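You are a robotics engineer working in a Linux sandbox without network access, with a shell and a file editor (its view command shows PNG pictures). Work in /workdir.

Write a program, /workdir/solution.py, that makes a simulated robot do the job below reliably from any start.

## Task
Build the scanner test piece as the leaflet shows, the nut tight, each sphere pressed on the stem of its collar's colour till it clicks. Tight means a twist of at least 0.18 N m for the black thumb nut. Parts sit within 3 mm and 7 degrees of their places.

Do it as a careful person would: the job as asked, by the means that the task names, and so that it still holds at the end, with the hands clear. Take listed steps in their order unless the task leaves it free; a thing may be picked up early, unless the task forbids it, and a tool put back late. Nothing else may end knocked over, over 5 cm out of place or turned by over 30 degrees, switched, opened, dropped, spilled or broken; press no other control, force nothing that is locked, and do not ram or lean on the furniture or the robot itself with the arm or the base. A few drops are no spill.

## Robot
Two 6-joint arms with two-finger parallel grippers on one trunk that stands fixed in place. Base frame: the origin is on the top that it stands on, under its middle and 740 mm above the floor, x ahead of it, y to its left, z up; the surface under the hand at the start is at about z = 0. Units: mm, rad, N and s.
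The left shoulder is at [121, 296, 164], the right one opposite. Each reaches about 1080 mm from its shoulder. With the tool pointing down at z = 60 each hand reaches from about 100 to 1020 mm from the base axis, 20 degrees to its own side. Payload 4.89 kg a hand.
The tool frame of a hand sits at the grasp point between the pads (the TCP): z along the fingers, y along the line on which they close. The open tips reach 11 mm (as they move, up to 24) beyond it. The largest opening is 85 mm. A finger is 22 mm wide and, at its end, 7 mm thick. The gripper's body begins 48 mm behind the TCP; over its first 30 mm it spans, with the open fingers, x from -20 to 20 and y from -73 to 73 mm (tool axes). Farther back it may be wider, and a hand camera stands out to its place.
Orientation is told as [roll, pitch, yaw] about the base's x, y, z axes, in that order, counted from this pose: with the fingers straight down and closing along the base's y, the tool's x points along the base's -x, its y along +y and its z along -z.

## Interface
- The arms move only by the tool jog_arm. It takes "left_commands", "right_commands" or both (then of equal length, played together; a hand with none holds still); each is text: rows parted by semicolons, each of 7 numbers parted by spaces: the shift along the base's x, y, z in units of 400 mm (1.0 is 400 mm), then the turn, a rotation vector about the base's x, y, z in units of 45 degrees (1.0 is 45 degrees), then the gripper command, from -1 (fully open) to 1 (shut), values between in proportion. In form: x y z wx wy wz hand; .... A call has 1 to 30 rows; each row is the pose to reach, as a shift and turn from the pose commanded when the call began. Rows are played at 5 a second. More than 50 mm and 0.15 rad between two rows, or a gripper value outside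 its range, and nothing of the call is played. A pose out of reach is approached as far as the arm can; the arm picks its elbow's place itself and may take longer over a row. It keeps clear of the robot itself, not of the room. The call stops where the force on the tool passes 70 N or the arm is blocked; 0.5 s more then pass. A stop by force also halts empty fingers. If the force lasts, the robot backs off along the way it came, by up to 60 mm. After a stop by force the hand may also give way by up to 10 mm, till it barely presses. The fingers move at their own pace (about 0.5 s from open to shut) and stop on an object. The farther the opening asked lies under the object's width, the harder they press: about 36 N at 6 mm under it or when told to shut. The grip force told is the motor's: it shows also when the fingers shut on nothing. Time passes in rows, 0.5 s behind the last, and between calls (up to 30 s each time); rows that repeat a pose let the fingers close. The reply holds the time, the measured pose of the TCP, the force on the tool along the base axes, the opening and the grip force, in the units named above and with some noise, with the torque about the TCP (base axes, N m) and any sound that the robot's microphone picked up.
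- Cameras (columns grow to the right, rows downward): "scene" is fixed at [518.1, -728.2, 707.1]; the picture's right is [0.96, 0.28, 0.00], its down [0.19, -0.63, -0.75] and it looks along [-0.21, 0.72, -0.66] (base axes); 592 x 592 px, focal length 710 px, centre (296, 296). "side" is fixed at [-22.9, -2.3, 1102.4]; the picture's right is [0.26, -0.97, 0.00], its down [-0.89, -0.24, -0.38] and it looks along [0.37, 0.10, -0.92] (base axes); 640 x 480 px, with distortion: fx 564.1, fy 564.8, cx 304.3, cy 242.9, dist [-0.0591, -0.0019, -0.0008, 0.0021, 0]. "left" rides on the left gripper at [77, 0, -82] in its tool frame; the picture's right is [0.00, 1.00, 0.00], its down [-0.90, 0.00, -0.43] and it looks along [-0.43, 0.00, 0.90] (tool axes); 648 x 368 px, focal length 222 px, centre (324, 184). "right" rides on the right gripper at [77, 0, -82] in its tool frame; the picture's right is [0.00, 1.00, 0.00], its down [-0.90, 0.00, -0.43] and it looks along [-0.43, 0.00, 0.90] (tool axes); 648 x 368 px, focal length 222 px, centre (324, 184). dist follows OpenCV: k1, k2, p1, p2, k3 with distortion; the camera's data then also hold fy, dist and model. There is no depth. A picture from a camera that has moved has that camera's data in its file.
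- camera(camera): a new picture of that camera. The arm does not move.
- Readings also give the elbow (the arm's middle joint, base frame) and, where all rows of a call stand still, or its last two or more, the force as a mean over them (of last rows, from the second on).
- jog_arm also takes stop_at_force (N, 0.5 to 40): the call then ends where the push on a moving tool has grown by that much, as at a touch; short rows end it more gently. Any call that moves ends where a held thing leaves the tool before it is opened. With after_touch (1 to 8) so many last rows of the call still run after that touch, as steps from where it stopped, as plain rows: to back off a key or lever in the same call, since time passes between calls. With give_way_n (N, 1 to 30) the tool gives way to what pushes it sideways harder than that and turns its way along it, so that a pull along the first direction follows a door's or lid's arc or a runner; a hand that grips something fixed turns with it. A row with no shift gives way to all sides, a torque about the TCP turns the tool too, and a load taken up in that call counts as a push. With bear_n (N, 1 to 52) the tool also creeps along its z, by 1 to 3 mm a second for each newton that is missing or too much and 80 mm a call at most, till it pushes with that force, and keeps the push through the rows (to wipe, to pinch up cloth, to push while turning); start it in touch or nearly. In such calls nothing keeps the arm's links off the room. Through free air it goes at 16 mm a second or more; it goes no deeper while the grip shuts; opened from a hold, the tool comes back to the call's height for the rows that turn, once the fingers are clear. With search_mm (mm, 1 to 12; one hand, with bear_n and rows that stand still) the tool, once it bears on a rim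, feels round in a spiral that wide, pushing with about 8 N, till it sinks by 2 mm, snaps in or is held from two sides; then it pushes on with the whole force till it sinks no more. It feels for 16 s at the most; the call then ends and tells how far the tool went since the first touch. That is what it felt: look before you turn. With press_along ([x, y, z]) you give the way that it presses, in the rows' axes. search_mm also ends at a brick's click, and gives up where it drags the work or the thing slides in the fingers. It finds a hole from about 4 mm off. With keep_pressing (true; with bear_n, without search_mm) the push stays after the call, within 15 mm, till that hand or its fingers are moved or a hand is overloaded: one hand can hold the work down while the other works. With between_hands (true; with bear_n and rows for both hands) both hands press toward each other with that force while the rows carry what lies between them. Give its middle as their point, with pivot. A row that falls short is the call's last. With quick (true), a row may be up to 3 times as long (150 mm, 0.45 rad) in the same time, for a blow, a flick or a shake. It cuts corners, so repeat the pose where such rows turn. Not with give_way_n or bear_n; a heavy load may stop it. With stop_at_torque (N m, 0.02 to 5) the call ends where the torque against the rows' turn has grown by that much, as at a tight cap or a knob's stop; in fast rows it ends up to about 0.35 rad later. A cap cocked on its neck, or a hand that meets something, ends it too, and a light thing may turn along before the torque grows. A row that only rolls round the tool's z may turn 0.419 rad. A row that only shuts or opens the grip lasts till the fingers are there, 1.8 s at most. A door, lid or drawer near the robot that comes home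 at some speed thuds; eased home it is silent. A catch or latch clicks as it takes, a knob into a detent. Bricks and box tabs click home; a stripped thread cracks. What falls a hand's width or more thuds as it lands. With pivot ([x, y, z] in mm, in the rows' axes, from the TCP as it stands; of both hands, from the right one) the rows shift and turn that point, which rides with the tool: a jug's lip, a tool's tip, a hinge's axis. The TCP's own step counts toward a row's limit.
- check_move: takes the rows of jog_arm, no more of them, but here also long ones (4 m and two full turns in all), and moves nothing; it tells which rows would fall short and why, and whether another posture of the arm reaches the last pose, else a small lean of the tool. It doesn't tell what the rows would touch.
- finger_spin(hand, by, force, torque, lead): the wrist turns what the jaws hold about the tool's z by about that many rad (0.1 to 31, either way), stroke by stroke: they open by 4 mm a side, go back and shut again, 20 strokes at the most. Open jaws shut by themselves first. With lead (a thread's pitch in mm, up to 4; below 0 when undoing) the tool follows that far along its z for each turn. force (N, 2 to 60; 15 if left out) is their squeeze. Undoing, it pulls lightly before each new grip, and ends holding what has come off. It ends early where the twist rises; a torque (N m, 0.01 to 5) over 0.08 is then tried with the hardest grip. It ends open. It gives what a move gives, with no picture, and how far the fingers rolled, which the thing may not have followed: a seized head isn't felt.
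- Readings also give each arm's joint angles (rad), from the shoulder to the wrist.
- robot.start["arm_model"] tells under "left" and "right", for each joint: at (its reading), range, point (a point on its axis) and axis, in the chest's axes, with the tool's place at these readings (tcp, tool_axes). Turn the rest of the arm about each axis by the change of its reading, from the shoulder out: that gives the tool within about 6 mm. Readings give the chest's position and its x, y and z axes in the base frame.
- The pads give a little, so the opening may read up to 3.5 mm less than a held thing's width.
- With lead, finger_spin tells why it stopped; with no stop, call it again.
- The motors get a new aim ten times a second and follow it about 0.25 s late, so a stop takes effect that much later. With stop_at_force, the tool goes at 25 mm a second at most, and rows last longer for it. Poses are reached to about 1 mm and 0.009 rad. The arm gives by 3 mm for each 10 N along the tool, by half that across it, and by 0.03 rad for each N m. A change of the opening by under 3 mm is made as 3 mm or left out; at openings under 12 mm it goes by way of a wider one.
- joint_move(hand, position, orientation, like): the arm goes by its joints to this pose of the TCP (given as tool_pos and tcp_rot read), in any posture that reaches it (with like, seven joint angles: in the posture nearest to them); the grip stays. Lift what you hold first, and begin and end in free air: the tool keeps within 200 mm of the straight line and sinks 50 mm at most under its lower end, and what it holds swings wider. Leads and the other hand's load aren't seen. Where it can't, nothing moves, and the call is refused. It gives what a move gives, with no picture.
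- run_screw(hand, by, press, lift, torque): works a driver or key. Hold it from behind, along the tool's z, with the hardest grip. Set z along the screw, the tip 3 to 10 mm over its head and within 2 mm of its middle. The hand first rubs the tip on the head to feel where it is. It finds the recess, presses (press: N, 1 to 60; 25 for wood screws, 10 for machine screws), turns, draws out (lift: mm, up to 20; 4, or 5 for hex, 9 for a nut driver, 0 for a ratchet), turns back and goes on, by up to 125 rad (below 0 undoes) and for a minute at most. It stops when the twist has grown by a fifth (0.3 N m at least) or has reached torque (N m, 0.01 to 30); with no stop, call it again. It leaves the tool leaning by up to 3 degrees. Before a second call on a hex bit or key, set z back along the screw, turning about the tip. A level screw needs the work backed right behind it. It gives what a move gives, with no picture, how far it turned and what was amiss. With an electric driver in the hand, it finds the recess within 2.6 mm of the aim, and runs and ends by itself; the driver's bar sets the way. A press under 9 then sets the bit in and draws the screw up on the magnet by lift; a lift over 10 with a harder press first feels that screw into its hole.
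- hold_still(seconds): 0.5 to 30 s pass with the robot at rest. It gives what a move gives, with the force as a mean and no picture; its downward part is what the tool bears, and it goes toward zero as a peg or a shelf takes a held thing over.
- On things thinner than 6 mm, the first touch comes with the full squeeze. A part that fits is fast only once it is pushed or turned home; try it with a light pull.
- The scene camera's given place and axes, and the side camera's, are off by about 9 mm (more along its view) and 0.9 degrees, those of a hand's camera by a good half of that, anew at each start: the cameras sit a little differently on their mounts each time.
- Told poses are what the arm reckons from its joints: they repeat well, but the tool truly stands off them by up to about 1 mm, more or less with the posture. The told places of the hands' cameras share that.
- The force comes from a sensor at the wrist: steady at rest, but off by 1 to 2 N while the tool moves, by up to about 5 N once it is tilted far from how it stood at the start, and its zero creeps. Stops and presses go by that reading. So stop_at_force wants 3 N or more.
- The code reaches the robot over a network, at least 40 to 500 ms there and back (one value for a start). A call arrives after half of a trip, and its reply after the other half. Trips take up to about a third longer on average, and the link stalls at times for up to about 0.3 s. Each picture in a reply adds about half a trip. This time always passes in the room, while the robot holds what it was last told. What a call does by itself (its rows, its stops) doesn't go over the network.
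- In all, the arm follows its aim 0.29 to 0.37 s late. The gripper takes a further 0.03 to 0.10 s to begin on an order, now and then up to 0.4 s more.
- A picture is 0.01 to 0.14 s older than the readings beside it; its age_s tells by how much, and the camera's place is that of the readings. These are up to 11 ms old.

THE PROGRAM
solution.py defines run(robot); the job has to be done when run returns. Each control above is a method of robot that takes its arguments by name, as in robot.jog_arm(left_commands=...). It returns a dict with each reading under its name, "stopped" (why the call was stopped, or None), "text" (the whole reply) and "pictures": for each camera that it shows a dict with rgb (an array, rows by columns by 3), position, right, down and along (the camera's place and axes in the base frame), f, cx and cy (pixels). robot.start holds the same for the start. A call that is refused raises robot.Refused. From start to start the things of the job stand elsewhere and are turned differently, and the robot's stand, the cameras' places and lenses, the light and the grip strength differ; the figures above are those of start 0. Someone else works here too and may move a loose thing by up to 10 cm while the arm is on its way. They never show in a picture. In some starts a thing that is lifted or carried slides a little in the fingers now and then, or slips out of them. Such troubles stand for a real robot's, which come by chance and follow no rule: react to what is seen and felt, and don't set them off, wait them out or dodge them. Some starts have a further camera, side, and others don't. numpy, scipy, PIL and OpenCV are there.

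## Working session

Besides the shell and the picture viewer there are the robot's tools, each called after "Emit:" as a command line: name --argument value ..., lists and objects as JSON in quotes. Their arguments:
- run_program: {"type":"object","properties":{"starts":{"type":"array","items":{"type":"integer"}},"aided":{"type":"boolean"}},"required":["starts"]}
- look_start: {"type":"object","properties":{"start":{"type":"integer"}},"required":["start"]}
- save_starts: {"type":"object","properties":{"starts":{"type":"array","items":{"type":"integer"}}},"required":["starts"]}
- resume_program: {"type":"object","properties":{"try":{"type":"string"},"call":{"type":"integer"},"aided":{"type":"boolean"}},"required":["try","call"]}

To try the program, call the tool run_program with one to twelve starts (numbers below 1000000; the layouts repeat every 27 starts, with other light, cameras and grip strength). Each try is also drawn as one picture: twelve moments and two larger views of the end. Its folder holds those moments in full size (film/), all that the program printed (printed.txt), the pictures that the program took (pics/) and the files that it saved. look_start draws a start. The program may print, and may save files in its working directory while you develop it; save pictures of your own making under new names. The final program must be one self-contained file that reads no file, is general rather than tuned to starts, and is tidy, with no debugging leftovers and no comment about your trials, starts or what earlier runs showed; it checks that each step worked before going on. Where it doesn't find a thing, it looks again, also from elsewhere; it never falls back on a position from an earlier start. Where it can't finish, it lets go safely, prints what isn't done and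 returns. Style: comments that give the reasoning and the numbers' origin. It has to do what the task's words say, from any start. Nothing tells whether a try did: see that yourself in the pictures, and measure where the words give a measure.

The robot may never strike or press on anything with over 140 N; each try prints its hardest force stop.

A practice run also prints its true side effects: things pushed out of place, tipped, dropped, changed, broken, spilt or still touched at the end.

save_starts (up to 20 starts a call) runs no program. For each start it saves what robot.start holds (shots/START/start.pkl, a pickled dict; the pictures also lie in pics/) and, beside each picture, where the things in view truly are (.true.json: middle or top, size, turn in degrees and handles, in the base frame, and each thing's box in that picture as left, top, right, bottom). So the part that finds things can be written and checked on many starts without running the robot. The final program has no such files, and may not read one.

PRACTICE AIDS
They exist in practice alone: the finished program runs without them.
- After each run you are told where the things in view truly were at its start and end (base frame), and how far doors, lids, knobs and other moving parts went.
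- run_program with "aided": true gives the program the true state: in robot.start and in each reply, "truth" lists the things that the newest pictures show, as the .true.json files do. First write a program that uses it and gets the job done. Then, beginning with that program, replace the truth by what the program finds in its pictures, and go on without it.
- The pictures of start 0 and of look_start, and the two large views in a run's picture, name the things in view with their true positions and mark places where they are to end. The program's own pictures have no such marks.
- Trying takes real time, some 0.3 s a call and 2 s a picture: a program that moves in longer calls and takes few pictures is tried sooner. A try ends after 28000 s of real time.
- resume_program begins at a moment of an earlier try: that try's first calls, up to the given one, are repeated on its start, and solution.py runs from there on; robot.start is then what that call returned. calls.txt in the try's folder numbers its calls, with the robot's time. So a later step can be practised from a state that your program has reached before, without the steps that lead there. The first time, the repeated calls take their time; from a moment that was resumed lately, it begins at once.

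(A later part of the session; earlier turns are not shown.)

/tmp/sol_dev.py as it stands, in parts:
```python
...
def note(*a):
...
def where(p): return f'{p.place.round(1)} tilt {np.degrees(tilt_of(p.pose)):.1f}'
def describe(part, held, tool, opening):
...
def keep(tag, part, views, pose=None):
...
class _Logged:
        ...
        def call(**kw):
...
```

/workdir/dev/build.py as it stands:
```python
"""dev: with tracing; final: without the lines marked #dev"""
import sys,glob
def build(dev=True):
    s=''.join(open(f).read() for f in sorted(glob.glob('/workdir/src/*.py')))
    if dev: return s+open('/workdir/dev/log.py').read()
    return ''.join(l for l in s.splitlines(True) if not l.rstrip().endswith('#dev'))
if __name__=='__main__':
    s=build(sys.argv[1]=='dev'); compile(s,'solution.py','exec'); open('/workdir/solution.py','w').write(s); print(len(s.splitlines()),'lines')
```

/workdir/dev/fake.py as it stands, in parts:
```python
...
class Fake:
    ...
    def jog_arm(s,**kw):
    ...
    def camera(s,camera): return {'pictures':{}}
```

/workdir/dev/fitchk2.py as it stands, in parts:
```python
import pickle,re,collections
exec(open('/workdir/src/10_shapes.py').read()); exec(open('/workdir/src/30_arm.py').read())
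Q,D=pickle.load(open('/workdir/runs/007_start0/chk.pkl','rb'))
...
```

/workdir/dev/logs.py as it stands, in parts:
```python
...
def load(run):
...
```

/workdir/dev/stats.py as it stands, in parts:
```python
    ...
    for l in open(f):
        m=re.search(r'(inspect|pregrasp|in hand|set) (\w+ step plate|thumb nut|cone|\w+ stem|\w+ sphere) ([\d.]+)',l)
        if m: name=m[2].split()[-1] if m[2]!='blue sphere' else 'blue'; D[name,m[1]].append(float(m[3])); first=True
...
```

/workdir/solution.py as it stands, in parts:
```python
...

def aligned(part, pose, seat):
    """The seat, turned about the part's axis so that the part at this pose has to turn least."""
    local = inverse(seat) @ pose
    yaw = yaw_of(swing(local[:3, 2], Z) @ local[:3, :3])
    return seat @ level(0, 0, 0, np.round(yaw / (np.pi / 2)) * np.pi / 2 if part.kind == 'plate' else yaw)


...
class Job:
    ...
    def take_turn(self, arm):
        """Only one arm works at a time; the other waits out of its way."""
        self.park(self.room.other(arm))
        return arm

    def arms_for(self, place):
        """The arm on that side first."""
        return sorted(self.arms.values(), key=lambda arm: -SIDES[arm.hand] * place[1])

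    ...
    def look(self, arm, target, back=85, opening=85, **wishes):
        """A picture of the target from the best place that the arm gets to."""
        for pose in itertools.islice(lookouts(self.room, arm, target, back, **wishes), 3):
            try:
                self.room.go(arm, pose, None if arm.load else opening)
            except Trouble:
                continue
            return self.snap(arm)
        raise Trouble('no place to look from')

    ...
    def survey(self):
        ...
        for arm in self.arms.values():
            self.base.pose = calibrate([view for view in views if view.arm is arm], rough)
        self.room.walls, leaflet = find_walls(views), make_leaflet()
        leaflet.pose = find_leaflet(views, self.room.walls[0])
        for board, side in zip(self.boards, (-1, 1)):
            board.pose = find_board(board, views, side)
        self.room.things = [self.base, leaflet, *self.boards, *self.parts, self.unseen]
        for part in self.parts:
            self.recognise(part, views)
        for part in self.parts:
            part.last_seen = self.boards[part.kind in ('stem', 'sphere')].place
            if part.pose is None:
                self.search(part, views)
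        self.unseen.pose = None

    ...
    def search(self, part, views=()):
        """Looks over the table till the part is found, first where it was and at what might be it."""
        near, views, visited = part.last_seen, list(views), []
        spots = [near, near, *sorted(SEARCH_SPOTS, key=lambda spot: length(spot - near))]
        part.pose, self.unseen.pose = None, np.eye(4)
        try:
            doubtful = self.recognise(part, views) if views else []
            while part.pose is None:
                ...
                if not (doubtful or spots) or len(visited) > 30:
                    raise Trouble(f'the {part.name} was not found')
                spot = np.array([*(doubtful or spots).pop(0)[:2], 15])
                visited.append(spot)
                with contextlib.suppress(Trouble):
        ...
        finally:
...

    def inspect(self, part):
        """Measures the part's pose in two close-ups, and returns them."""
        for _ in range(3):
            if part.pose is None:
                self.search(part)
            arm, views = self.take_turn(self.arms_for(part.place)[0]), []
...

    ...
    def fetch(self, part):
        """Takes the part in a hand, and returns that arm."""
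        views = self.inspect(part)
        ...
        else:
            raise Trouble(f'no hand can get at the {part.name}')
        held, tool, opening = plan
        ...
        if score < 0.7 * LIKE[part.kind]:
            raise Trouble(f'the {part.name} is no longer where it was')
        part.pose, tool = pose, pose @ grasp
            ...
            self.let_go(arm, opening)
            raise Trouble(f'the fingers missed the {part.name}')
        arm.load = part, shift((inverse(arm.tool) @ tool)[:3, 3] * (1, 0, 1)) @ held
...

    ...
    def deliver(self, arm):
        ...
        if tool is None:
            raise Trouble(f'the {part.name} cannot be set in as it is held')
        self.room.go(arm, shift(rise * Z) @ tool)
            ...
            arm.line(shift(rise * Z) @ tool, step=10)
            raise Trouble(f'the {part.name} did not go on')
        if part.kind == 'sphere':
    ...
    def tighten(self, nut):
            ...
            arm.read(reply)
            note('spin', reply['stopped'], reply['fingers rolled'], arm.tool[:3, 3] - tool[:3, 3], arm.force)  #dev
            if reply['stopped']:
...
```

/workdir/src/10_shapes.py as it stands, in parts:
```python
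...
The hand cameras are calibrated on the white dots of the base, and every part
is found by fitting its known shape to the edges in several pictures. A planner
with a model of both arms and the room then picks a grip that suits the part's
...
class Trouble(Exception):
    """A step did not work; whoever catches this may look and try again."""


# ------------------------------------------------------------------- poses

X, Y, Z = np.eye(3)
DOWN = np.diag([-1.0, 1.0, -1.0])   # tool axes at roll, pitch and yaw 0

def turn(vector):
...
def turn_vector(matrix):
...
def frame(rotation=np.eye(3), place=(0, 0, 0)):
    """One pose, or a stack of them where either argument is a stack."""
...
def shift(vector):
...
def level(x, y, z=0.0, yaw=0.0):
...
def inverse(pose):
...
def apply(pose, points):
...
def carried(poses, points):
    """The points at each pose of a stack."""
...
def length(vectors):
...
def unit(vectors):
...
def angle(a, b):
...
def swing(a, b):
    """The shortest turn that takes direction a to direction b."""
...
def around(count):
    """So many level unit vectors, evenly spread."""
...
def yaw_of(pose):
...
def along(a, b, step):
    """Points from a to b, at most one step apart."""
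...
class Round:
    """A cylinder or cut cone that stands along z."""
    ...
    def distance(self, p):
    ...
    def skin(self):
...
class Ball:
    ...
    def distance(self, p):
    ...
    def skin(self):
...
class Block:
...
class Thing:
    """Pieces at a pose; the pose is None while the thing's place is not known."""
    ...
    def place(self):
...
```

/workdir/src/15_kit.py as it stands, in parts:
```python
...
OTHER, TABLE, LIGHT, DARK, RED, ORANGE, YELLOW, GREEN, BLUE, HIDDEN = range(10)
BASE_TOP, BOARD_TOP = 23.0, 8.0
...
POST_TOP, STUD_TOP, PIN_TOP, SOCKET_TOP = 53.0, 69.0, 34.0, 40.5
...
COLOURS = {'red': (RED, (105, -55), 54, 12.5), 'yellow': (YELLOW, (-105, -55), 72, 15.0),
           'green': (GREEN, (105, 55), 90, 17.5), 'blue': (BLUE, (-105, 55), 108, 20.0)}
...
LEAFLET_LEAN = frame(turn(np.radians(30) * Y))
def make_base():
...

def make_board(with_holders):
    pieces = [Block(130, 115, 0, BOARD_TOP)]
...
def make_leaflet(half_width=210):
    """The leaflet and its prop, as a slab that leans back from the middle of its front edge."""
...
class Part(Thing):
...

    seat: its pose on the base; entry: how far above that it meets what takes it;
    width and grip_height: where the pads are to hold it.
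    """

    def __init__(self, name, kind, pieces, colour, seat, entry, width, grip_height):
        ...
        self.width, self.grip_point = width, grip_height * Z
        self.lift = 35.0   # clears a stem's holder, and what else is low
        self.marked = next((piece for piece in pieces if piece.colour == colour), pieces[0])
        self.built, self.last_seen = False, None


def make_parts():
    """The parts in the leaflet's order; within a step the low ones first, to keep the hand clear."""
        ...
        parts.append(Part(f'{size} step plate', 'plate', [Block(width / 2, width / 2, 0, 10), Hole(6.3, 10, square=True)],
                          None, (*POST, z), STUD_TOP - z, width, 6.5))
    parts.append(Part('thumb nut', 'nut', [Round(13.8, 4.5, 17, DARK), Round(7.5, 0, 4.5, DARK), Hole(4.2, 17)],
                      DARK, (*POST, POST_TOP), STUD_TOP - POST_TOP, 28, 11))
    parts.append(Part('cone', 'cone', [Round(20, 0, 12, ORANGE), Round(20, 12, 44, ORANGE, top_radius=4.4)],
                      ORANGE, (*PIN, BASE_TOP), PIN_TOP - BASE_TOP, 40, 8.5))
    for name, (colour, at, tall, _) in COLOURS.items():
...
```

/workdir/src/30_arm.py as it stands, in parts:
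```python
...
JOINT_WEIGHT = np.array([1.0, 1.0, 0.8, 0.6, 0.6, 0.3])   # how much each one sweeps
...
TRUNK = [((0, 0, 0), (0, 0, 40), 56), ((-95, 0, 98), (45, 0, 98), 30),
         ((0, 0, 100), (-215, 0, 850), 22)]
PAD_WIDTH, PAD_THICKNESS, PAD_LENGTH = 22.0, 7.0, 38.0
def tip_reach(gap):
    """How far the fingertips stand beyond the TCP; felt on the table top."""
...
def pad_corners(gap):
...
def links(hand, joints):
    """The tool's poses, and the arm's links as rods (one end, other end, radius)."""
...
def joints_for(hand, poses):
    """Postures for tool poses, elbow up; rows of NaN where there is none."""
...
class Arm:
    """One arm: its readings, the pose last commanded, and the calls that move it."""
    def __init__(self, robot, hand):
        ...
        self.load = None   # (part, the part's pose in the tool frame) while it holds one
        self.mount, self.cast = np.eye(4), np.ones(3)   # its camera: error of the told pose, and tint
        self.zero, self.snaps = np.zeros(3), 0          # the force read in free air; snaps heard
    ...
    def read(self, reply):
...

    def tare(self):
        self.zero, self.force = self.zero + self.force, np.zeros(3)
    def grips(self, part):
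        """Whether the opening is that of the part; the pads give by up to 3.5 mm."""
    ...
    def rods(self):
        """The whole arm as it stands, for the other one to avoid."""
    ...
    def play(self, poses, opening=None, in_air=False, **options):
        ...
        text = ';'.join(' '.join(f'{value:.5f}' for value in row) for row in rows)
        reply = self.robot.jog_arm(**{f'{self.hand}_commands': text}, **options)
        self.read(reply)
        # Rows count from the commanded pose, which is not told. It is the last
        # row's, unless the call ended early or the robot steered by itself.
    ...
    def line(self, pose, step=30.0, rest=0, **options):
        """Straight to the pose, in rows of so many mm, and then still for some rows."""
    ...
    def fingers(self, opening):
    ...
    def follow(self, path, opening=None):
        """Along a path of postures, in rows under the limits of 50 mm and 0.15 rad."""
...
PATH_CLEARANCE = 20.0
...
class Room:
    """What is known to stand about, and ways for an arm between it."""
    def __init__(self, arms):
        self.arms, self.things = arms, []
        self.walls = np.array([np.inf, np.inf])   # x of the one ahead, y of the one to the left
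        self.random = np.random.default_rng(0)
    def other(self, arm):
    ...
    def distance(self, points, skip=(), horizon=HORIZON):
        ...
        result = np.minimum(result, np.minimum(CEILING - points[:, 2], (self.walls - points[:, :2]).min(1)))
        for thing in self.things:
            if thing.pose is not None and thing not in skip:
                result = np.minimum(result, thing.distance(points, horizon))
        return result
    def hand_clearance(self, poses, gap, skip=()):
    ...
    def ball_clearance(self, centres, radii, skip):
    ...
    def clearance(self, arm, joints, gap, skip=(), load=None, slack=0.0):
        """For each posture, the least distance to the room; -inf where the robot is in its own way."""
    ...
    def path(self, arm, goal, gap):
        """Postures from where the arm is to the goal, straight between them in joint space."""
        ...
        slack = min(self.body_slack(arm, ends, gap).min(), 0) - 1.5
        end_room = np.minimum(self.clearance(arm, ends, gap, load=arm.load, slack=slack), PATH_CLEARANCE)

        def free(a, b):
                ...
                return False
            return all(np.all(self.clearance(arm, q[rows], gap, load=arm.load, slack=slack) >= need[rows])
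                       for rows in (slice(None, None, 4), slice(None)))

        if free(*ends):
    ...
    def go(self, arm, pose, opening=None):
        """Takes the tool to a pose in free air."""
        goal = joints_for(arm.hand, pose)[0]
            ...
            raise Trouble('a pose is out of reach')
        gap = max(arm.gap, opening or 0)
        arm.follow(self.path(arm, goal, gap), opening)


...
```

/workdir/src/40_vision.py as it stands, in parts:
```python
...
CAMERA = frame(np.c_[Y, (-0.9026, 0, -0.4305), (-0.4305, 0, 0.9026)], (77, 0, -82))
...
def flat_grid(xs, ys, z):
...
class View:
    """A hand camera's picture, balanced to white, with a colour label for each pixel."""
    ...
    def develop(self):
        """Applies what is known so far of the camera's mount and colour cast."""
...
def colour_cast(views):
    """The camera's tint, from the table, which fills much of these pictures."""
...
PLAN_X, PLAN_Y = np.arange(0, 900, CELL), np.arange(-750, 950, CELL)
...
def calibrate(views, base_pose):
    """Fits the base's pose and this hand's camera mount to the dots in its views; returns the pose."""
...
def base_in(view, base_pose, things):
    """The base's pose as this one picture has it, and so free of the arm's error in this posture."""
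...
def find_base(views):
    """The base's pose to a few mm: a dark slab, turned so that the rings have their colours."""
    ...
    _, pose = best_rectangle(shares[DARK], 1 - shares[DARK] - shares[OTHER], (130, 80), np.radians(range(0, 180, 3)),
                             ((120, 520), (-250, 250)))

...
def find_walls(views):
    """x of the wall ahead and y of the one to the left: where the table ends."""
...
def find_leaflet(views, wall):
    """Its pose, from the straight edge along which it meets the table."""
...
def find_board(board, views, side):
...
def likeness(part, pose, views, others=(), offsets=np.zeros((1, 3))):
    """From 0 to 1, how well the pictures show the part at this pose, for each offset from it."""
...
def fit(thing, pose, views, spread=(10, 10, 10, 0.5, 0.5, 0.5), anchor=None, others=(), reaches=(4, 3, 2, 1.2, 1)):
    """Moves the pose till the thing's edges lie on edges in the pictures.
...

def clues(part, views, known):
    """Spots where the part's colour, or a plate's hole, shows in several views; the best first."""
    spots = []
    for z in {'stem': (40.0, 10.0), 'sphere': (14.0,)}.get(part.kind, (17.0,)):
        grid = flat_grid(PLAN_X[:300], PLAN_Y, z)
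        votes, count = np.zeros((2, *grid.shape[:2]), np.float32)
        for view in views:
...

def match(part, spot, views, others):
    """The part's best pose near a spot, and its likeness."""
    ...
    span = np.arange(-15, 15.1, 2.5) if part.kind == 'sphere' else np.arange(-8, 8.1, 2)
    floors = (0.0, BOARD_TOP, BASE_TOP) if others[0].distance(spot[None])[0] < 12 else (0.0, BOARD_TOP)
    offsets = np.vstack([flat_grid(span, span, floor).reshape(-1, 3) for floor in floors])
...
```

```bash
cd /workdir && cp -r src src_013 && python3 - <<'E'
import re
def sub(path, old, new, count=1):
    s=open(path).read(); assert s.count(old)>=1, (path, old); open(path,'w').write(s.replace(old,new,count))
# ---- kit
k='src/15_kit.py'
sub(k,'''    seat: its pose on the base; entry: how far above that it meets what takes it;
    width and grip_height: where the pads are to hold it.
    """
''','''    seat: its pose on the base; entry: how far above that it meets what takes it;
    width and grip_height: the highest place at which the pads can hold it.
    """
''')
sub(k,'''        self.lift = 35.0   # clears a stem's holder, and what else is low
''','')
sub(k,'''        self.built, self.last_seen = False, None
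''','''        self.seated = self.done = False   # it is on its seat; it is also tight, or has clicked
        self.last_seen = None
        self.shunned = []                 # tool poses that did not work with it
''')
sub(k,"STUD_TOP - z, width, 6.5))","STUD_TOP - z, width, 10))")
sub(k,"STUD_TOP - POST_TOP, 28, 11))","STUD_TOP - POST_TOP, 28, 17))")
sub(k,"[Round(20, 0, 12, ORANGE), Round(20, 12, 44, ORANGE, top_radius=4.4)]","[Round(19.8, 0, 12, ORANGE), Round(19.8, 12, 44, ORANGE, top_radius=4.4)]")
sub(k,"PIN_TOP - BASE_TOP, 40, 8.5))","PIN_TOP - BASE_TOP, 40, 12))")
sub(k,'''def make_board(with_holders):''','''def make_fittings(base_pose):
    """What is coloured on the base: the brass pin and the rings round the sockets."""
    rings = [Round(15, BASE_TOP, BASE_TOP + 6, at=at) for _, at, _, _ in COLOURS.values()]
    return Thing('fittings', make_base().pieces[1:] + rings, base_pose)


def make_board(with_holders):''')
# ---- arm
a='src/30_arm.py'
sub(a,'''        reply = self.robot.jog_arm(**{f'{self.hand}_commands': text}, **options)
        self.read(reply)
''','''        reply = self.call(self.robot.jog_arm, **{f'{self.hand}_commands': text}, **options)
''')
sub(a,'''    def tare(self):''','''    def call(self, control, **arguments):
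        try:
            reply = control(**arguments)
        except self.robot.Refused as refusal:
            raise Trouble(f'the robot refused: {refusal}') from refusal
        self.read(reply)
        return reply

    def tare(self):''')
sub(a,'''        self.mount, self.cast = np.eye(4), np.ones(3) ''','''        self.taken_at = None   # the tool's pose when it took that part
        self.mount, self.cast = np.eye(4), np.ones(3) ''')
sub(a,'''        self.walls = np.array([np.inf, np.inf]) ''','''        self.unseen = None                        # a block that stands for parts whose place is not known
        self.walls = np.array([np.inf, np.inf]) ''')
sub(a,'''        for thing in self.things:
            if thing.pose is not None and thing not in skip:
''','''        for thing in (*self.things, self.unseen):
            if thing and thing.pose is not None and thing not in skip:
''')
sub(a,'''        end_room = np.minimum(self.clearance(arm, ends, gap, load=arm.load, slack=slack), PATH_CLEARANCE)
''','''
        def room_at(joints, skip):
            return self.clearance(arm, joints, gap, skip, arm.load, slack)

        # A hand that is already down among the unseen things can only heed the known ones.
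        skip = () if room_at(ends, ()).min() > 0 else (self.unseen,)
        end_room = np.minimum(room_at(ends, skip), PATH_CLEARANCE)
''')
sub(a,'''            return all(np.all(self.clearance(arm, q[rows], gap, load=arm.load, slack=slack) >= need[rows])
                       for rows in (slice(None, None, 4), slice(None)))
''','''            return all(np.all(room_at(q[rows], skip) >= need[rows]) for rows in (slice(None, None, 4), slice(None)))
''')
sub(a,'''        """Takes the tool to a pose in free air."""''','''        """Takes the tool to a pose in free air. The fingers travel at the narrower of their two openings."""''')
sub(a,'''        gap = max(arm.gap, opening or 0)
        arm.follow(self.path(arm, goal, gap), opening)
''','''        if opening is not None and opening < arm.opening:
            arm.follow(self.path(arm, goal, opening), opening)
        else:
            arm.follow(self.path(arm, goal, arm.gap))
            if opening is not None and opening > arm.opening:
                arm.fingers(opening)
''')
# ---- vision
v='src/40_vision.py'
sub(v,"((120, 520), (-250, 250)))","((100, 520), (-260, 260)))")
sub(v,'''def clues(part, views, known):
    """Spots where the part's colour, or a plate's hole, shows in several views; the best first."""
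    spots = []
    for z in {'stem': (40.0, 10.0), 'sphere': (14.0,)}.get(part.kind, (17.0,)):
        grid = flat_grid(PLAN_X[:300], PLAN_Y, z)
''','''def clues(part, views, base, known):
    """Spots where the part's colour, or a plate's hole, shows in several views; the best first."""
    spots = []
    # A dropped part may lie on the base; but that is as dark as the nut.
    known = [*known, base if part.colour == DARK else make_fittings(base.pose)]
    for z in {'stem': (40.0, 10.0), 'sphere': (14.0,)}.get(part.kind, (17.0,)):
        grid = flat_grid(PLAN_X[:300], PLAN_Y, 10.0)
        on_base = base.distance(grid.reshape(-1, 3), 1.0).reshape(grid.shape[:2]) < 0
        grid[..., 2] = z + on_base * (BASE_TOP - BOARD_TOP / 2)
''')
sub(v,'''def match(part, spot, views, others):''','''def match(part, spot, views, base, others):''')
sub(v,"if others[0].distance(spot[None])[0] < 12 else","if base.distance(spot[None] * (1, 1, 0))[0] < 12 else")
E
cat > src/50_plan.py <<'E'


# ------------------------------------------------------------------- grips

APPROACH = 45.0      # the fingers come and go along their own line from this far
LIFT = 35.0          # clears a stem's holder, and what else is low
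HOVER = 10.0         # a held part is measured this far over what takes it
LEAST_ROOM = 0.8     # for the fingertips; a light touch of the table does no harm


def holds(part):
    """Ways to hold a part, as its poses in the tool frame, and what each one risks.

    The fingers always close across the part's axis, so that they square it up.
    They may be pitched about that line, and touch it with any spot of the pads.
    """
    poses, risks = [], []
    for pitch, across, depth in itertools.product(np.radians(range(-90, 91, 15)), (0, -3, 3, -5, 5, -7, 7),
                                                  (3.5, 5, 6.5, 8, 10, 14)):
        held = frame(turn(pitch * Y) @ DOWN, (across, 0, tip_reach(part.width) - depth)) @ shift(-part.grip_point)
        margin = min(depth, PAD_WIDTH / 2 - abs(across))   # from the pad's nearest edge
        risk = 14 / margin + 0.03 * abs(across) + abs(pitch) * (0.3 if part.kind == 'sphere' else 3)
        if part.kind == 'sphere':
            # Seen from too nearly above, the ball hides its collar.
            risk += 6 * max(0.65 - angle(apply(inverse(held), CAMERA[:3, 3]) - part.grip_point, Z), 0)
        poses.append(held)
        risks.append(risk)
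    return np.array(poses), np.array(risks)


def spun(part, pose):
    """The turns of the part about its own axis that look the same as this pose."""
    count = 4 if part.kind == 'plate' else 24
    return pose @ frame(turn(np.arange(count)[:, None] * 2 * np.pi / count * Z))


class Stances:
    """Where a hand may stand to hold a part: for each hold, at each of the part's poses."""

    def __init__(self, room, arm, part, poses, held, rise):
        self.room, self.arm, self.part, self.rise = room, arm, part, rise
        self.tools = poses @ inverse(np.reshape(held, (-1, 1, 4, 4)))
        # A first cost, from what is quick to tell: reach, lean and the room for the pads.
        tools, corners = self.tools.reshape(-1, 4, 4), np.vstack(pad_corners(part.width))
        pads = room.ball_clearance(carried(tools, corners), np.zeros(len(corners)), (part,))
        self.joints = joints_for(arm.hand, tools)
        cost = (0.2 * length((self.joints - arm.joints) * JOINT_WEIGHT)
                + 1.2 * angle(tools[:, :3, 2], -Z) ** 2 + 0.5 * np.maximum(4 - pads, 0))
        for tool in part.shunned:
            cost += 3 * (length(carried(tools, corners) - apply(tool, corners)).max(1) < 12)
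        self.cost = np.where(np.isnan(cost) | (pads < LEAST_ROOM), np.inf, cost).reshape(-1, len(poses))

    def best(self, hold=0):
        """The cost, the tool's pose and the opening with which the whole arm has most room."""
        good = np.isfinite(self.cost[hold])
        tools, cost, width = self.tools[hold, good], self.cost[hold, good], self.part.width
        result = np.inf, None, None

        def room_at(poses, gap):
            return self.room.clearance(self.arm, joints_for(self.arm.hand, poses), gap, (self.part,))

        for rise in (0, self.rise, self.rise / 2):
            good = room_at(shift(rise * Z) @ tools, width) > LEAST_ROOM
            tools, cost = tools[good], cost[good]
        for opening, extra in ((width + 14, 0), (width + 7, 1.5)):
            if len(tools) and result[0] > cost.min() + extra:
                least = np.min([room_at(tools @ shift(-back * Z), opening) for back in (0, APPROACH / 2, APPROACH)], 0)
                # Raised off the support, what is left is the room to the neighbours.
                aside = self.room.hand_clearance(shift(6 * Z) @ tools, opening, (self.part,))
                total = np.where(least > LEAST_ROOM, cost + extra + 0.7 * np.maximum(6.5 - aside, 0), np.inf)
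                if total.min() < result[0]:
                    result = total.min(), tools[np.argmin(total)], opening
        return result


def choose_hold(room, arm, part, goal):
    """The best way to take a part that also lets the hand set it at the goal, if there is one.

    Returns the cost, the part's pose in the tool frame, the tool's pose and the opening.
    """
    held, risks = holds(part)
    ends = [Stances(room, arm, part, spun(part, pose), held, rise) for pose, rise in
            ((part.pose, LIFT), (goal, part.entry + HOVER)) if pose is not None]
    bounds = risks + sum(end.cost.min(1) for end in ends)
    best = np.inf, None, None, None
    for hold in np.argsort(bounds):
        if bounds[hold] >= best[0] - 0.2:
            break
        cost, tool, opening = ends[0].best(hold)
        if np.isfinite(cost):
            cost += risks[hold] + sum(end.best(hold)[0] for end in ends[1:])
            if cost < best[0]:
                best = cost, held[hold], tool, opening
    note('hold', part.name, arm.hand, goal is not None, best[0], best[1] is not None and describe(part, *best[1:]))  #dev
    return best


def free_spots(room, part):
    """Level spots on the table or a board with room for the part, the handiest first."""
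    spots = np.vstack([flat_grid(np.arange(220, 480, 20), np.arange(-520, 521, 20), floor).reshape(-1, 3)
                       for floor in (0.0, BOARD_TOP)])
    disc = np.vstack([share * (part.reach + 8) * around(12) for share in (0, 0.5, 1)])

    def least(offsets):
        points = (spots[:, None] + offsets).reshape(-1, 3)
        return room.distance(points, (part,), 70.0).reshape(len(spots), -1)

    level_ground = (least(disc - Z).max(1) < 0) & (least(disc + 2 * Z).min(1) > 1.5)
    headroom = least(np.array([30 * Z, 70 * Z]) + 25 * around(6)[:, None]).min(1) if False else least(
        np.vstack([disc + 25 * Z, 2 * disc + 60 * Z])).reshape(len(spots), 2, -1).min(2).sum(1)
    cost = -headroom / 10 + length((spots - (360, 0, 0)) / (60, 200, 100))
    return spots[level_ground][np.argsort(cost[level_ground])]


def aligned(part, pose, seat):
    """The seat, turned about the part's axis so that the part at this pose has to turn least."""
    local = inverse(seat) @ pose
    yaw = yaw_of(swing(local[:3, 2], Z) @ local[:3, :3])
    return seat @ level(0, 0, 0, np.round(yaw / (np.pi / 2)) * np.pi / 2 if part.kind == 'plate' else yaw)


def pointing(target, back):
    """Tool poses that point at a target from so far back, from above and aslant, at any roll."""
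    leans = [np.eye(3)] + [turn(np.radians(tilt) * axis) for tilt in (22, 44) for axis in around(8)]
    rotations = np.array([lean @ turn(roll * np.pi / 6 * Z) @ DOWN for lean in leans for roll in range(12)])
    return frame(rotations, target - back * rotations[:, :, 2])


def lookouts(room, arm, target, back, earlier=(), axis=None, skip=()):
    """Poses from which the hand's camera sees the target, the best first.

    A good one is near, close to the arm's posture, off the earlier lines of
    sight, and side-on to the given axis.
    """
    poses = np.vstack([pointing(target, back + more) for more in (0, 60, 140)])
    joints, eyes = joints_for(arm.hand, poses), (poses @ CAMERA)[:, :3, 3]
    cost = (0.8 * length((joints - arm.joints) * JOINT_WEIGHT) + length(eyes - target) / 60
            + 2 * np.maximum(angle(eyes - target, Z) - 0.8, 0))
    for view in earlier:
        cost += 4 * np.maximum(0.8 - angle(eyes - target, view.place - target), 0)
    if axis is not None:
        cost += 2 * (unit(eyes - target) @ axis) ** 2
    order = np.argsort(cost)[:np.isfinite(cost).sum()]
    for batch in np.array_split(order, len(order) // 16 + 1):
        for k in batch[room.clearance(arm, joints[batch], arm.gap, load=arm.load) > 15]:
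            if room.distance(along(target, eyes[k], 6)[3:], (*skip, room.unseen)).min() > 4:
                yield poses[k]
E
python3 - <<'E'
p='/workdir/src/50_plan.py'; s=open(p).read()
i=s.index('def free_spots'); j=s.index('def aligned')
s=s[:i]+'''def free_spots(room, part):
    """Level spots on the table or a board with room for the part, the handiest first."""
    spots = np.vstack([flat_grid(np.arange(220, 480, 20), np.arange(-520, 521, 20), floor).reshape(-1, 3)
                       for floor in (0.0, BOARD_TOP)])
    disc = np.vstack([share * (part.reach + 8) * around(12) for share in (0, 0.5, 1)])

    def distances(offsets):
        return room.distance((spots[:, None] + offsets).reshape(-1, 3), (part,), 60.0).reshape(len(spots), -1)

    flat = (distances(disc - Z).max(1) < 0) & (distances(disc + 2 * Z).min(1) > 1.5)
    headroom = distances(disc + 25 * Z).min(1) + distances(2 * disc + 60 * Z).min(1)
    cost = length((spots - (360, 0, 0)) / (60, 200, 100)) - headroom / 10
    return spots[flat][np.argsort(cost[flat])]


'''+s[j:]
open(p,'w').write(s)
E
cat > src/60_job.py <<'E'


# ------------------------------------------------------- moving and looking

SIDES = {'left': 1, 'right': -1}
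PARK = (340, 430, 300)
# Where the left camera surveys from, as x, y, z, yaw and pitch; the right one mirrors it.
# They show the base from all round and at several rolls, as the calibration needs.
SURVEY = [(330, 400, 290, 0, 0), (330, 350, 280, 45, 0), (330, 130, 290, 0, 0), (330, -20, 270, -90, 0),
          (280, 60, 270, 90, 10), (210, 170, 290, 0, 25), (250, 390, 290, 0, 25), (400, 350, 280, -45, 25)]
SEARCH_SPOTS = flat_grid((150, 320, 480), (-480, -300, -110, 110, 300, 480), 15).reshape(-1, 3)
# The least likeness of a true part; look-alikes stay about a fifth under it.
LIKE = {'plate': 0.52, 'nut': 0.48, 'cone': 0.45, 'stem': 0.4, 'sphere': 0.3}
FAINT = 0.6   # this share of it will do where the part is expected, or is yet to be seen close up


class Scene:
    """The things on the table, and how the hands go and look for them."""

    def __init__(self, robot):
        self.robot = robot
        self.arms = {hand: Arm(robot, hand) for hand in SIDES}
        self.room = Room(self.arms)
        self.base, self.parts = make_base(), make_parts()
        self.boards = [make_board(False), make_board(True)]

    @property
    def things(self):
        return [thing for thing in self.room.things if thing.pose is not None]

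    @property
    def placed_parts(self):
        return [part for part in self.parts if part.pose is not None]

    def park(self, arm):
        pose = frame(DOWN, np.multiply(PARK, (1, SIDES[arm.hand], 1)))
        if length(arm.aim[:3, 3] - pose[:3, 3]) > 10:
            self.room.go(arm, pose)

    def take_turn(self, arm):
        """Only one arm works at a time; the other waits out of its way."""
        self.park(self.room.other(arm))
        return arm

    def arms_for(self, place):
        """The arm on that side first."""
        return sorted(self.arms.values(), key=lambda arm: -SIDES[arm.hand] * place[1])

    def snap(self, arm):
        picture = self.robot.camera(camera=arm.hand)['pictures'][arm.hand]
        return View(arm, picture, links(arm.hand, arm.joints)[1][:5] + self.room.other(arm).rods() + TRUNK)

    def look(self, target, back=85, arm=None, **wishes):
        """A picture of the target from the best place that this arm, or either, gets to."""
        for arm in [arm] if arm else self.arms_for(target):
            for pose in itertools.islice(lookouts(self.room, self.take_turn(arm), target, back, **wishes), 3):
                with contextlib.suppress(Trouble):
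                    self.room.go(arm, pose)
                    return self.snap(arm)
        raise Trouble('no place to look from')

    def close_ups(self, part):
        views, axis = [], part.pose[:3, 2] if part.kind in ('stem', 'sphere') else None
        for _ in range(2):
            views.append(self.look(part.place, earlier=views, axis=axis, skip=(part,)))
        return views

    def mind_unseen(self):
        """Keeps the arms above any part whose place is not known."""
        heights = [BOARD_TOP + np.ptp(part.skin[:, 2]) + 8 for part in self.parts if part.pose is None]
        self.room.unseen = Thing('unseen', [Block(250, 700, 0, max(heights), at=(450, 0))], np.eye(4)) if heights else None

    def survey(self):
        """Calibrates both hand cameras, and finds the room and all that is in it."""
        # Till they are seen, the walls and the leaflet are taken to be as near as they can be.
        leaflet = make_leaflet(360)
        leaflet.pose = shift(425 * X) @ LEAFLET_LEAN
        self.room.walls, self.room.things = np.array([645.0, 580.0]), [leaflet]
        self.mind_unseen()
        for arm in self.arms.values():
            arm.line(shift(max(320 - arm.aim[2, 3], 0) * Z) @ arm.aim, in_air=True)
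        views = []
        for hand, side in SIDES.items():
            arm = self.take_turn(self.arms[hand])
            for x, y, z, yaw, pitch in SURVEY:
                rotation = turn(np.radians(side * yaw) * Z) @ turn(np.radians(pitch) * Y) @ DOWN
                self.room.go(arm, frame(rotation, (x, side * y, z) - rotation @ CAMERA[:3, 3]), 85)
                views.append(self.snap(arm))
            arm.cast = colour_cast(views[-len(SURVEY):])
        for view in views:
            view.develop()
        rough = find_base(views)
        for arm in self.arms.values():
            self.base.pose = calibrate([view for view in views if view.arm is arm], rough)
        self.room.walls, leaflet = find_walls(views), make_leaflet()
        leaflet.pose = find_leaflet(views, self.room.walls[0])
        for board, side in zip(self.boards, (-1, 1)):
            board.pose = find_board(board, views, side)
        self.room.things = [self.base, leaflet, *self.boards, *self.parts]
        for part in self.parts:
            part.last_seen = self.boards[part.kind in ('stem', 'sphere')].place
            self.recognise(part, views, LIKE[part.kind])
        for part in self.parts:
            if part.pose is None:
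                self.inspect(part, views)
        self.mind_unseen()

    def recognise(self, part, views, least, rejected=()):
        """Tries the spots that hint at the part, and takes the best if it is alike enough."""
        part.pose, matches = None, [(least, None)]
        known = [thing for thing in self.things if thing not in (self.base, *self.boards)]
        for spot in clues(part, views, self.base, known)[:8]:
            score, pose = match(part, spot, views, self.base, self.things)
            # One close look may have been aimed badly, but hardly two.
            if sum(length(apply(pose, part.middle) - place) < 25 for place in rejected) < 2:
                matches.append((score, pose))
                if score > 1.15 * LIKE[part.kind]:
                    break
        part.pose = max(matches, key=lambda pair: pair[0])[1]
        note('recognise', part.name, np.round([m[0] for m in matches[1:]], 2), part.pose is not None and where(part))  #dev

    def inspect(self, part, views=()):
        """Measures the part's pose in two close-ups, and returns them.

        If it is not where it was, it is looked for: there first, then farther and farther off.
        """
        views, rejected = list(views), []
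        near = (part.last_seen if part.pose is None else part.place) * (1, 1, 0) + 15 * Z
        spots = [near, near, *sorted(SEARCH_SPOTS, key=lambda spot: length(spot - near))]
        while spots and len(rejected) < 10:
            if part.pose is None and views:
                self.recognise(part, views, FAINT * LIKE[part.kind], rejected)
            self.mind_unseen()
            if part.pose is None:
                with contextlib.suppress(Trouble):
                    views.append(self.look(spots.pop(0), 150, earlier=views[-1:]))
                continue
            close, part.last_seen = self.close_ups(part), part.place
            pose = fit(part, part.pose, close, others=self.things)
            score, part.pose = max((likeness(part, pose, close, self.things)[0], pose),
                                   match(part, apply(part.pose, part.marked.middle), close, self.base, self.things),
                                   key=lambda pair: pair[0])
            note('inspect', part.name, score, where(part), part.place - part.last_seen); keep('inspect', part, close)  #dev
            if score > LIKE[part.kind]:
                return close
            # Older pictures may show it where it no longer is.
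            rejected.append(part.last_seen)
            views, part.pose = close if len(rejected) == 1 else views + close, None
        raise Trouble(f'the {part.name} was not found')

    def base_from(self, view, guess=None):
        """The base's pose in this picture, if enough dots show. The base and its load are noted there."""
        seen = base_in(view, self.base.pose if guess is None else guess, self.placed_parts)
        if seen is not None:
            pose = level(*seen[:2, 3], 0, yaw_of(seen))
            for part in self.parts:
                if part.seated:
                    part.pose = pose @ inverse(self.base.pose) @ part.pose
            self.base.pose = pose
        return seen

    def locate_base(self, arm):
        """Looks at the base from above, and for it if it has been moved."""
        views = []
        for _ in range(4):
            views.append(self.look(self.base.place, 150, arm, earlier=views, skip=(self.base, *self.parts)))
            if self.base_from(views[-1]) is not None:
                return
            if len(views) > 1 and self.base_from(views[-1], find_base(views)) is not None:
                self.base_from(views[-1])
                return
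        raise Trouble('the base was not found')


# ----------------------------------------------------------------- the job

THREAD_PITCH, THREAD_LENGTH = 1.25, 7.5   # M8; the nut drops on the stud to this far over its seat
NUT_TWIST = 0.28                          # N m; half as much again as is asked for
SEATED = 3.5    # mm over the seat; the errors of picture and arm stay under it, and a rim is twice as high
ATTEMPTS = 10   # for each part


class Job(Scene):
    """Takes each part from where it lies to its seat."""

    def holder(self):
        return next((arm for arm in self.arms.values() if arm.load), None)

    def plan_grasp(self, part):
        """The arm and its hold; failing one that can seat the part, one that can bring it into the open."""
        for goal, arm in itertools.product((self.base.pose @ part.seat, None), self.arms_for(part.place)):
            _, held, tool, opening = choose_hold(self.room, self.take_turn(arm), part, goal)
            if held is not None:
                return arm, held, tool, opening
        raise Trouble(f'no hand can get at the {part.name}')

    def fetch(self, part):
        """Takes the part in a hand, and returns that arm."""
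        views = self.inspect(part)
        arm, held, tool, opening = self.plan_grasp(part)
        part.shunned.append(tool)   # should it come to another try, that is made otherwise
        self.room.go(arm, tool @ shift(-APPROACH * Z), opening)
        # The last picture counts most: it shares the arm's error with the grasp.
        view, grasp = self.snap(arm), inverse(part.pose) @ tool
        pose = fit(part, part.pose, views + [view], others=self.things, reaches=(2, 1.2, 1))
        pose = fit(part, pose, [view], (0.6, 0.6, 0.6, 0, 0, 0), others=self.things, reaches=(1.5, 1))
        score = likeness(part, pose, [view], self.things)[0]
        note('pregrasp', part.name, score, apply(pose, part.middle) - part.place, np.degrees(angle(pose[:3, 2], part.pose[:3, 2]))); keep('pregrasp', part, [view], pose)  #dev
        if score < FAINT * LIKE[part.kind]:
            raise Trouble(f'the {part.name} is no longer where it was')
        part.pose, tool = pose, pose @ grasp
        if self.reach(arm, tool):
            arm.fingers(0)
        note('shut', arm.gap, arm.tool[:3, 3] - tool[:3, 3], arm.force)  #dev
        if arm.opening or not arm.grips(part):
            self.let_go(arm, opening)
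            raise Trouble(f'the fingers missed the {part.name}')
        # The fingers centre it between them, whatever the picture said.
        arm.load, arm.taken_at = (part, shift((inverse(arm.tool) @ tool)[:3, 3] * (1, 0, 1)) @ held), tool
        if not self.reach(arm, shift(LIFT * Z) @ arm.aim, 12) and arm.grips(part):
            self.let_go(arm, opening)
            raise Trouble(f'the {part.name} is stuck')
        return arm

    @staticmethod
    def reach(arm, pose, force=6):
        """Straight to a pose, stopping at a touch; whether it got there. A brush may stop it once."""
        for _ in range(2):
            arm.line(pose, step=5, stop_at_force=force)
            if length(arm.tool[:3, 3] - pose[:3, 3]) < 2.5:
                return True
        return False

    @staticmethod
    def let_go(arm, opening):
        arm.play([arm.tool])   # takes the strain off first, or the hand would spring
        arm.fingers(opening)
        arm.load = None
        arm.line(arm.aim @ shift(-APPROACH * Z), step=15, rest=1)

    def set_aside(self, arm):
        """Puts the held part down in the open, lying as it did when it was taken."""
        part, held = arm.load
        lowest = min((points @ arm.taken_at[2, :3]).min() for points in
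                     (apply(held, part.skin), np.vstack(pad_corners(part.width)) + 2 * Z))
        turns = turn(np.arange(12)[:, None] * np.pi / 6 * Z) @ arm.taken_at[:3, :3]
        for spot in free_spots(self.room, part)[:40]:
            poses = frame(turns, spot - lowest * Z - turns @ apply(held, part.middle) * (1, 1, 0)) @ held
            _, tool, opening = Stances(self.room, arm, part, poses, held, LIFT).best()
            if tool is not None:
                break
        else:
            raise Trouble(f'there is no room to put the {part.name} down')
        self.room.go(arm, shift(LIFT * Z) @ tool)
        arm.line(shift(-3 * Z) @ tool, step=3, stop_at_force=4)
        part.pose = arm.tool @ held
        note('aside', part.name, where(part), arm.tool[:3, 3] - tool[:3, 3])  #dev
        self.let_go(arm, opening)

    def measure_load(self, view):
        """Fits the held part's pose in the fingers; returns how far it has slid or pivoted there."""
        arm, (part, held) = view.arm, view.arm.load
        was = view.tool @ held
        anchor = view.tool @ shift(apply(held, part.grip_point))
        # Flat pads leave a ball free to roll any way, all else only about their line.
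        loose = 0.1 if part.kind == 'sphere' else 0.01
        span = np.arange(-12, 12.1, 2)
        slides = flat_grid(span, span, 0).reshape(-1, 3) @ view.tool[:3, (0, 2, 1)].T
        guesses = []
        for pivot in np.radians(np.arange(-32, 33, 8)):
            pose = anchor @ frame(turn(pivot * Y)) @ inverse(anchor) @ was
            scores = likeness(part, pose, [view], offsets=slides) * (1 - 0.008 * length(slides) - 0.2 * abs(pivot))
            guesses.append((scores.max(), shift(slides[np.argmax(scores)]) @ pose))
        poses = [fit(part, pose, [view], (1, 0.5, 1, loose, 0.05, loose), pose @ inverse(was) @ anchor, reaches=(3, 2, 1.2, 1, 1))
                 for pose in (was, max(guesses, key=lambda pair: pair[0])[1])]
        scores = [likeness(part, pose, [view])[0] for pose in poses]
        part.pose = poses[int(scores[1] > 1.12 * scores[0])]
        change = inverse(anchor) @ part.pose @ inverse(was) @ anchor  #dev
        note('in hand', part.name, max(scores), np.array(scores), change[:3, 3], np.degrees(turn_vector(change[:3, :3]))); keep('hand', part, [view])  #dev
        if max(scores) < FAINT * LIKE[part.kind]:
            self.set_aside(arm)
            raise Trouble(f'the {part.name} could not be made out in the fingers')
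        arm.load = part, inverse(view.tool) @ part.pose
        return length(apply(part.pose, part.skin) - apply(was, part.skin)).max()

    def seat_from(self, view, part):
        """The seat as this picture has it, or None where it shows too little."""
        base = self.base_from(view)
        if part.kind != 'sphere':
            return None if base is None else base @ part.seat
        # A stem leans a little in its socket, so a sphere is aimed at the stem itself.
        stem = next(other for other in self.parts if other.kind == 'stem' and other.colour == part.colour)
        upright = (self.base.pose if base is None else base) @ stem.seat
        pose = fit(stem, upright, [view], (0.4, 0.4, 0.2, 0.012, 0.012, 0), upright, self.things, (3, 2, 1.2, 1))
        score, seat = likeness(stem, pose, [view], self.things)[0], inverse(stem.seat) @ part.seat
        note('stem', base is not None, score, (pose @ seat - upright @ seat)[:3, 3]); keep('stem', stem, [view], pose)  #dev
        if score > FAINT * LIKE['stem']:
            return pose @ seat
        return None if base is None else base @ part.seat

    def hover(self, arm):
        """Brings the held part over its seat; returns the tool's pose with it seated, and the opening."""
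        part, located = arm.load[0], False
        rise = part.entry + HOVER
        for _ in range(5):
            seat = self.base.pose @ part.seat
            _, tool, opening = Stances(self.room, arm, part, spun(part, seat), arm.load[1], rise).best()
            if tool is None or not arm.grips(part):
                break
            self.room.go(arm, shift(rise * Z) @ tool)
            view = self.snap(arm)
            if self.measure_load(view) > 5:
                continue   # the hand has to stand otherwise
            seen = self.seat_from(view, part)
            if seen is not None or located:
                return aligned(part, part.pose, seat if seen is None else seen) @ inverse(arm.load[1]), opening
            self.locate_base(arm)
            located = True
        raise Awkward(f'the {part.name} cannot be set in as it is held')

    def deliver(self, arm):
        """Carries the held part to its seat, sets it in and lets go."""
        part, snaps = arm.load[0], arm.snaps
        tool, opening = self.hover(arm)
        part.shunned.append(tool)
        play = shift((THREAD_LENGTH if part.kind == 'nut' else 0) * Z)
        arm.line(shift((part.entry + 4) * Z) @ tool, step=10)
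        if not self.lower(arm, play @ tool):
            # It bears on a rim: let the hand feel round for the hole.
            reply = arm.play([arm.aim] * 2, bear_n=8, search_mm=4, press_along=[0, 0, -1])
            note('search', arm.tool[:3, 3] - tool[:3, 3], arm.force, reply['text'][:300].replace('\n', ' | '))  #dev
            if not self.lower(arm, play @ tool):
                arm.line(shift((tool[2, 3] + part.entry + HOVER - arm.aim[2, 3]) * Z) @ arm.aim, step=10)
                raise Trouble(f'the {part.name} did not go on')
        if part.kind == 'sphere' and arm.snaps == snaps:
            self.press(arm, (15, 22))   # more than that, and the ball slides in the fingers
        part.pose = play @ aligned(part, part.pose, self.base.pose @ part.seat)
        self.let_go(arm, opening)
        self.confirm(part, arm)
        part.done = arm.snaps > snaps if part.kind == 'sphere' else part.kind != 'nut'

    @staticmethod
    def lower(arm, tool):
        """Lowers the hand till it bears on something; whether that is at the height of this pose."""
        for force in (5, 5, 7, 9):
            reply = arm.line(shift((tool[2, 3] - 3 - arm.aim[2, 3]) * Z) @ arm.aim, step=2, stop_at_force=force)
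            note('lower', force, arm.tool[:3, 3] - tool[:3, 3], arm.force, bool(reply['stopped']))  #dev
            if not arm.grips(arm.load[0]):
                raise Trouble(f'the {arm.load[0].name} came out of the fingers')
            if arm.tool[2, 3] - tool[2, 3] < (2.5 if force == 5 else SEATED):
                return True
            arm.play([arm.tool])   # goes along with a chamfer's push to the side
        return False

    @staticmethod
    def press(arm, forces):
        """Pushes straight down, harder and harder, till a snap is heard."""
        snaps = arm.snaps
        for force in forces:
            # The arm gives 0.3 mm for each N; 3 mm more are for the snap and for slack.
            reply = arm.line(shift(-(0.3 * force + 3) * Z) @ arm.tool, step=1, rest=1, stop_at_force=force)
            note('press', force, arm.tool[:3, 3], arm.force, arm.snaps - snaps, bool(reply['stopped']))  #dev
            if arm.snaps > snaps:
                return True
        return False

    def sits(self, part, views):
        """Whether the pictures show the part where it is meant to be."""
        pose = fit(part, part.pose, views, (0.7, 0.7, 2, 0.02, 0.02, 0.02), others=self.things, reaches=(3, 2, 1.2))
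        score = likeness(part, pose, views, self.things)[0]
        note('set', part.name, score, apply(pose, part.middle) - part.place); keep('set', part, views, pose)  #dev
        return score > FAINT * LIKE[part.kind] and length(apply(pose, part.middle) - part.place) < SEATED

    def confirm(self, part, arm):
        part.seated = self.sits(part, [self.snap(arm)]) or self.sits(part, self.close_ups(part))
        if not part.seated:
            raise Trouble(f'the {part.name} is not on its seat')

    def stand_over(self, part, beyond_tips, opening=None):
        """Brings a hand upright over a seated part; returns the arm, its pose to work from, and the opening."""
        held = frame(DOWN, (tip_reach(part.width if opening is None else opening) + beyond_tips) * Z) @ shift(-part.grip_point)
        for arm in sorted(self.arms.values(), key=lambda arm: length(arm.tool[:3, 3] - part.place)):
            stances = Stances(self.room, self.take_turn(arm), part, spun(part, part.pose), held, 0)
            stances.cost += np.nan_to_num(abs(stances.joints[:, 5]))   # leaves the wrist room for its strokes
            _, tool, wide = stances.best()
            if tool is not None:
                grasp = inverse(part.pose) @ tool
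                self.room.go(arm, tool @ shift(-APPROACH * Z), wide if opening is None else opening)
                if self.base_from(self.snap(arm)) is None:
                    self.locate_base(arm)
                    self.room.go(arm, part.pose @ grasp @ shift(-APPROACH * Z))
                return arm, part.pose @ grasp, arm.opening
        raise Trouble(f'no hand can stand over the {part.name}')

    def tighten(self, nut):
        """Spins the nut down its stud till the twist rises to what is asked."""
        arm, tool, opening = self.stand_over(nut, -9)
        tight, lowest = False, (self.base.pose @ nut.seat @ inverse(nut.pose) @ tool)[2, 3] - 3
        if self.reach(arm, tool):
            # The hand follows the thread down, so a nut that only spins ends this too.
            for _ in range(8):
                reply = arm.call(self.robot.finger_spin, hand=arm.hand, by=31, lead=THREAD_PITCH, torque=NUT_TWIST)
                note('spin', reply['stopped'], reply['fingers rolled'], arm.tool[:3, 3] - tool[:3, 3], arm.force)  #dev
                tight = 'torque asked for' in (reply['stopped'] or '')
                if reply['stopped'] or arm.tool[2, 3] < lowest:
                    break
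            arm.aim = arm.tool.copy()
            nut.pose = shift(max(arm.tool[2, 3] - lowest - 3, 0) * Z) @ self.base.pose @ nut.seat
        self.let_go(arm, opening)
        if not tight:
            raise Trouble('the nut is not tight yet')
        nut.pose = self.base.pose @ nut.seat
        self.confirm(nut, arm)
        nut.done = True

    def push_home(self, sphere):
        """Presses on top of the ball with the shut fingertips."""
        arm, tool, _ = self.stand_over(sphere, sphere.width / 2, 0)
        arm.line(shift(-3 * Z) @ tool, step=3, stop_at_force=5)
        clicked = self.press(arm, (18, 26, 36))   # push fits take 30 N at the most
        self.let_go(arm, 0)
        self.confirm(sphere, arm)
        if not clicked:
            raise Trouble(f'the {sphere.name} did not click')
        sphere.done = True

    def build(self, part):
        """Works on one part till it is done, going on from wherever a step left it."""
        awkward = False
        for _ in range(ATTEMPTS):
            try:
                arm = self.holder()
                if arm and arm.gap < 3:
                    print(f'The {part.name} slipped out of the fingers.')
                    part.last_seen, part.pose, arm.load = arm.tool[:3, 3], None, None
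                elif arm and awkward:
                    self.set_aside(arm)
                awkward = False
                if not part.seated:
                    self.deliver(self.holder() or self.fetch(part))
                if not part.done:
                    (self.tighten if part.kind == 'nut' else self.push_home)(part)
                return
            except Trouble as trouble:
                print(f'Once more: {trouble}.')
                note('TROUBLE', trouble)  #dev
                awkward = awkward or isinstance(trouble, Awkward)
        raise Trouble(f'the {part.name} could not be fitted')

    def stand_clear(self):
        """Puts down what is still held, and takes both hands away."""
        arm = self.holder()
        if arm and arm.gap >= 3:
            with contextlib.suppress(Trouble):
                self.set_aside(arm)
        for arm in sorted(self.arms.values(), key=lambda arm: arm.tool[2, 3]):
            with contextlib.suppress(Trouble):
                self.park(arm)


def run(robot):
    robot = _Logged(robot)  #dev
    job = Job(robot)
    try:
        job.survey()
        for part in job.parts:
            job.build(part)
    except Trouble as trouble:
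        print(f'Stopped: {trouble}.')
    job.stand_clear()
    undone = [part.name for part in job.parts if not part.done]
    print(f'Not done: {", ".join(undone)}.' if undone else 'The test piece is built.')
E
python3 - <<'E'
p='/workdir/src/10_shapes.py'; s=open(p).read()
s=s.replace('''may look and try again."""

''','''may look and try again."""


class Awkward(Trouble):
    """A part is held so that it has to be put down and taken anew."""

''',1); open(p,'w').write(s)
p='/workdir/src/60_job.py'; s=open(p).read()
s=s.replace('''            self.set_aside(arm)
            raise Trouble(f'the {part.name} could not be made out in the fingers')''','''            raise Awkward(f'the {part.name} could not be made out in the fingers')''');open(p,'w').write(s)
E
python3 dev/build.py dev
```

```text
1788 lines
```

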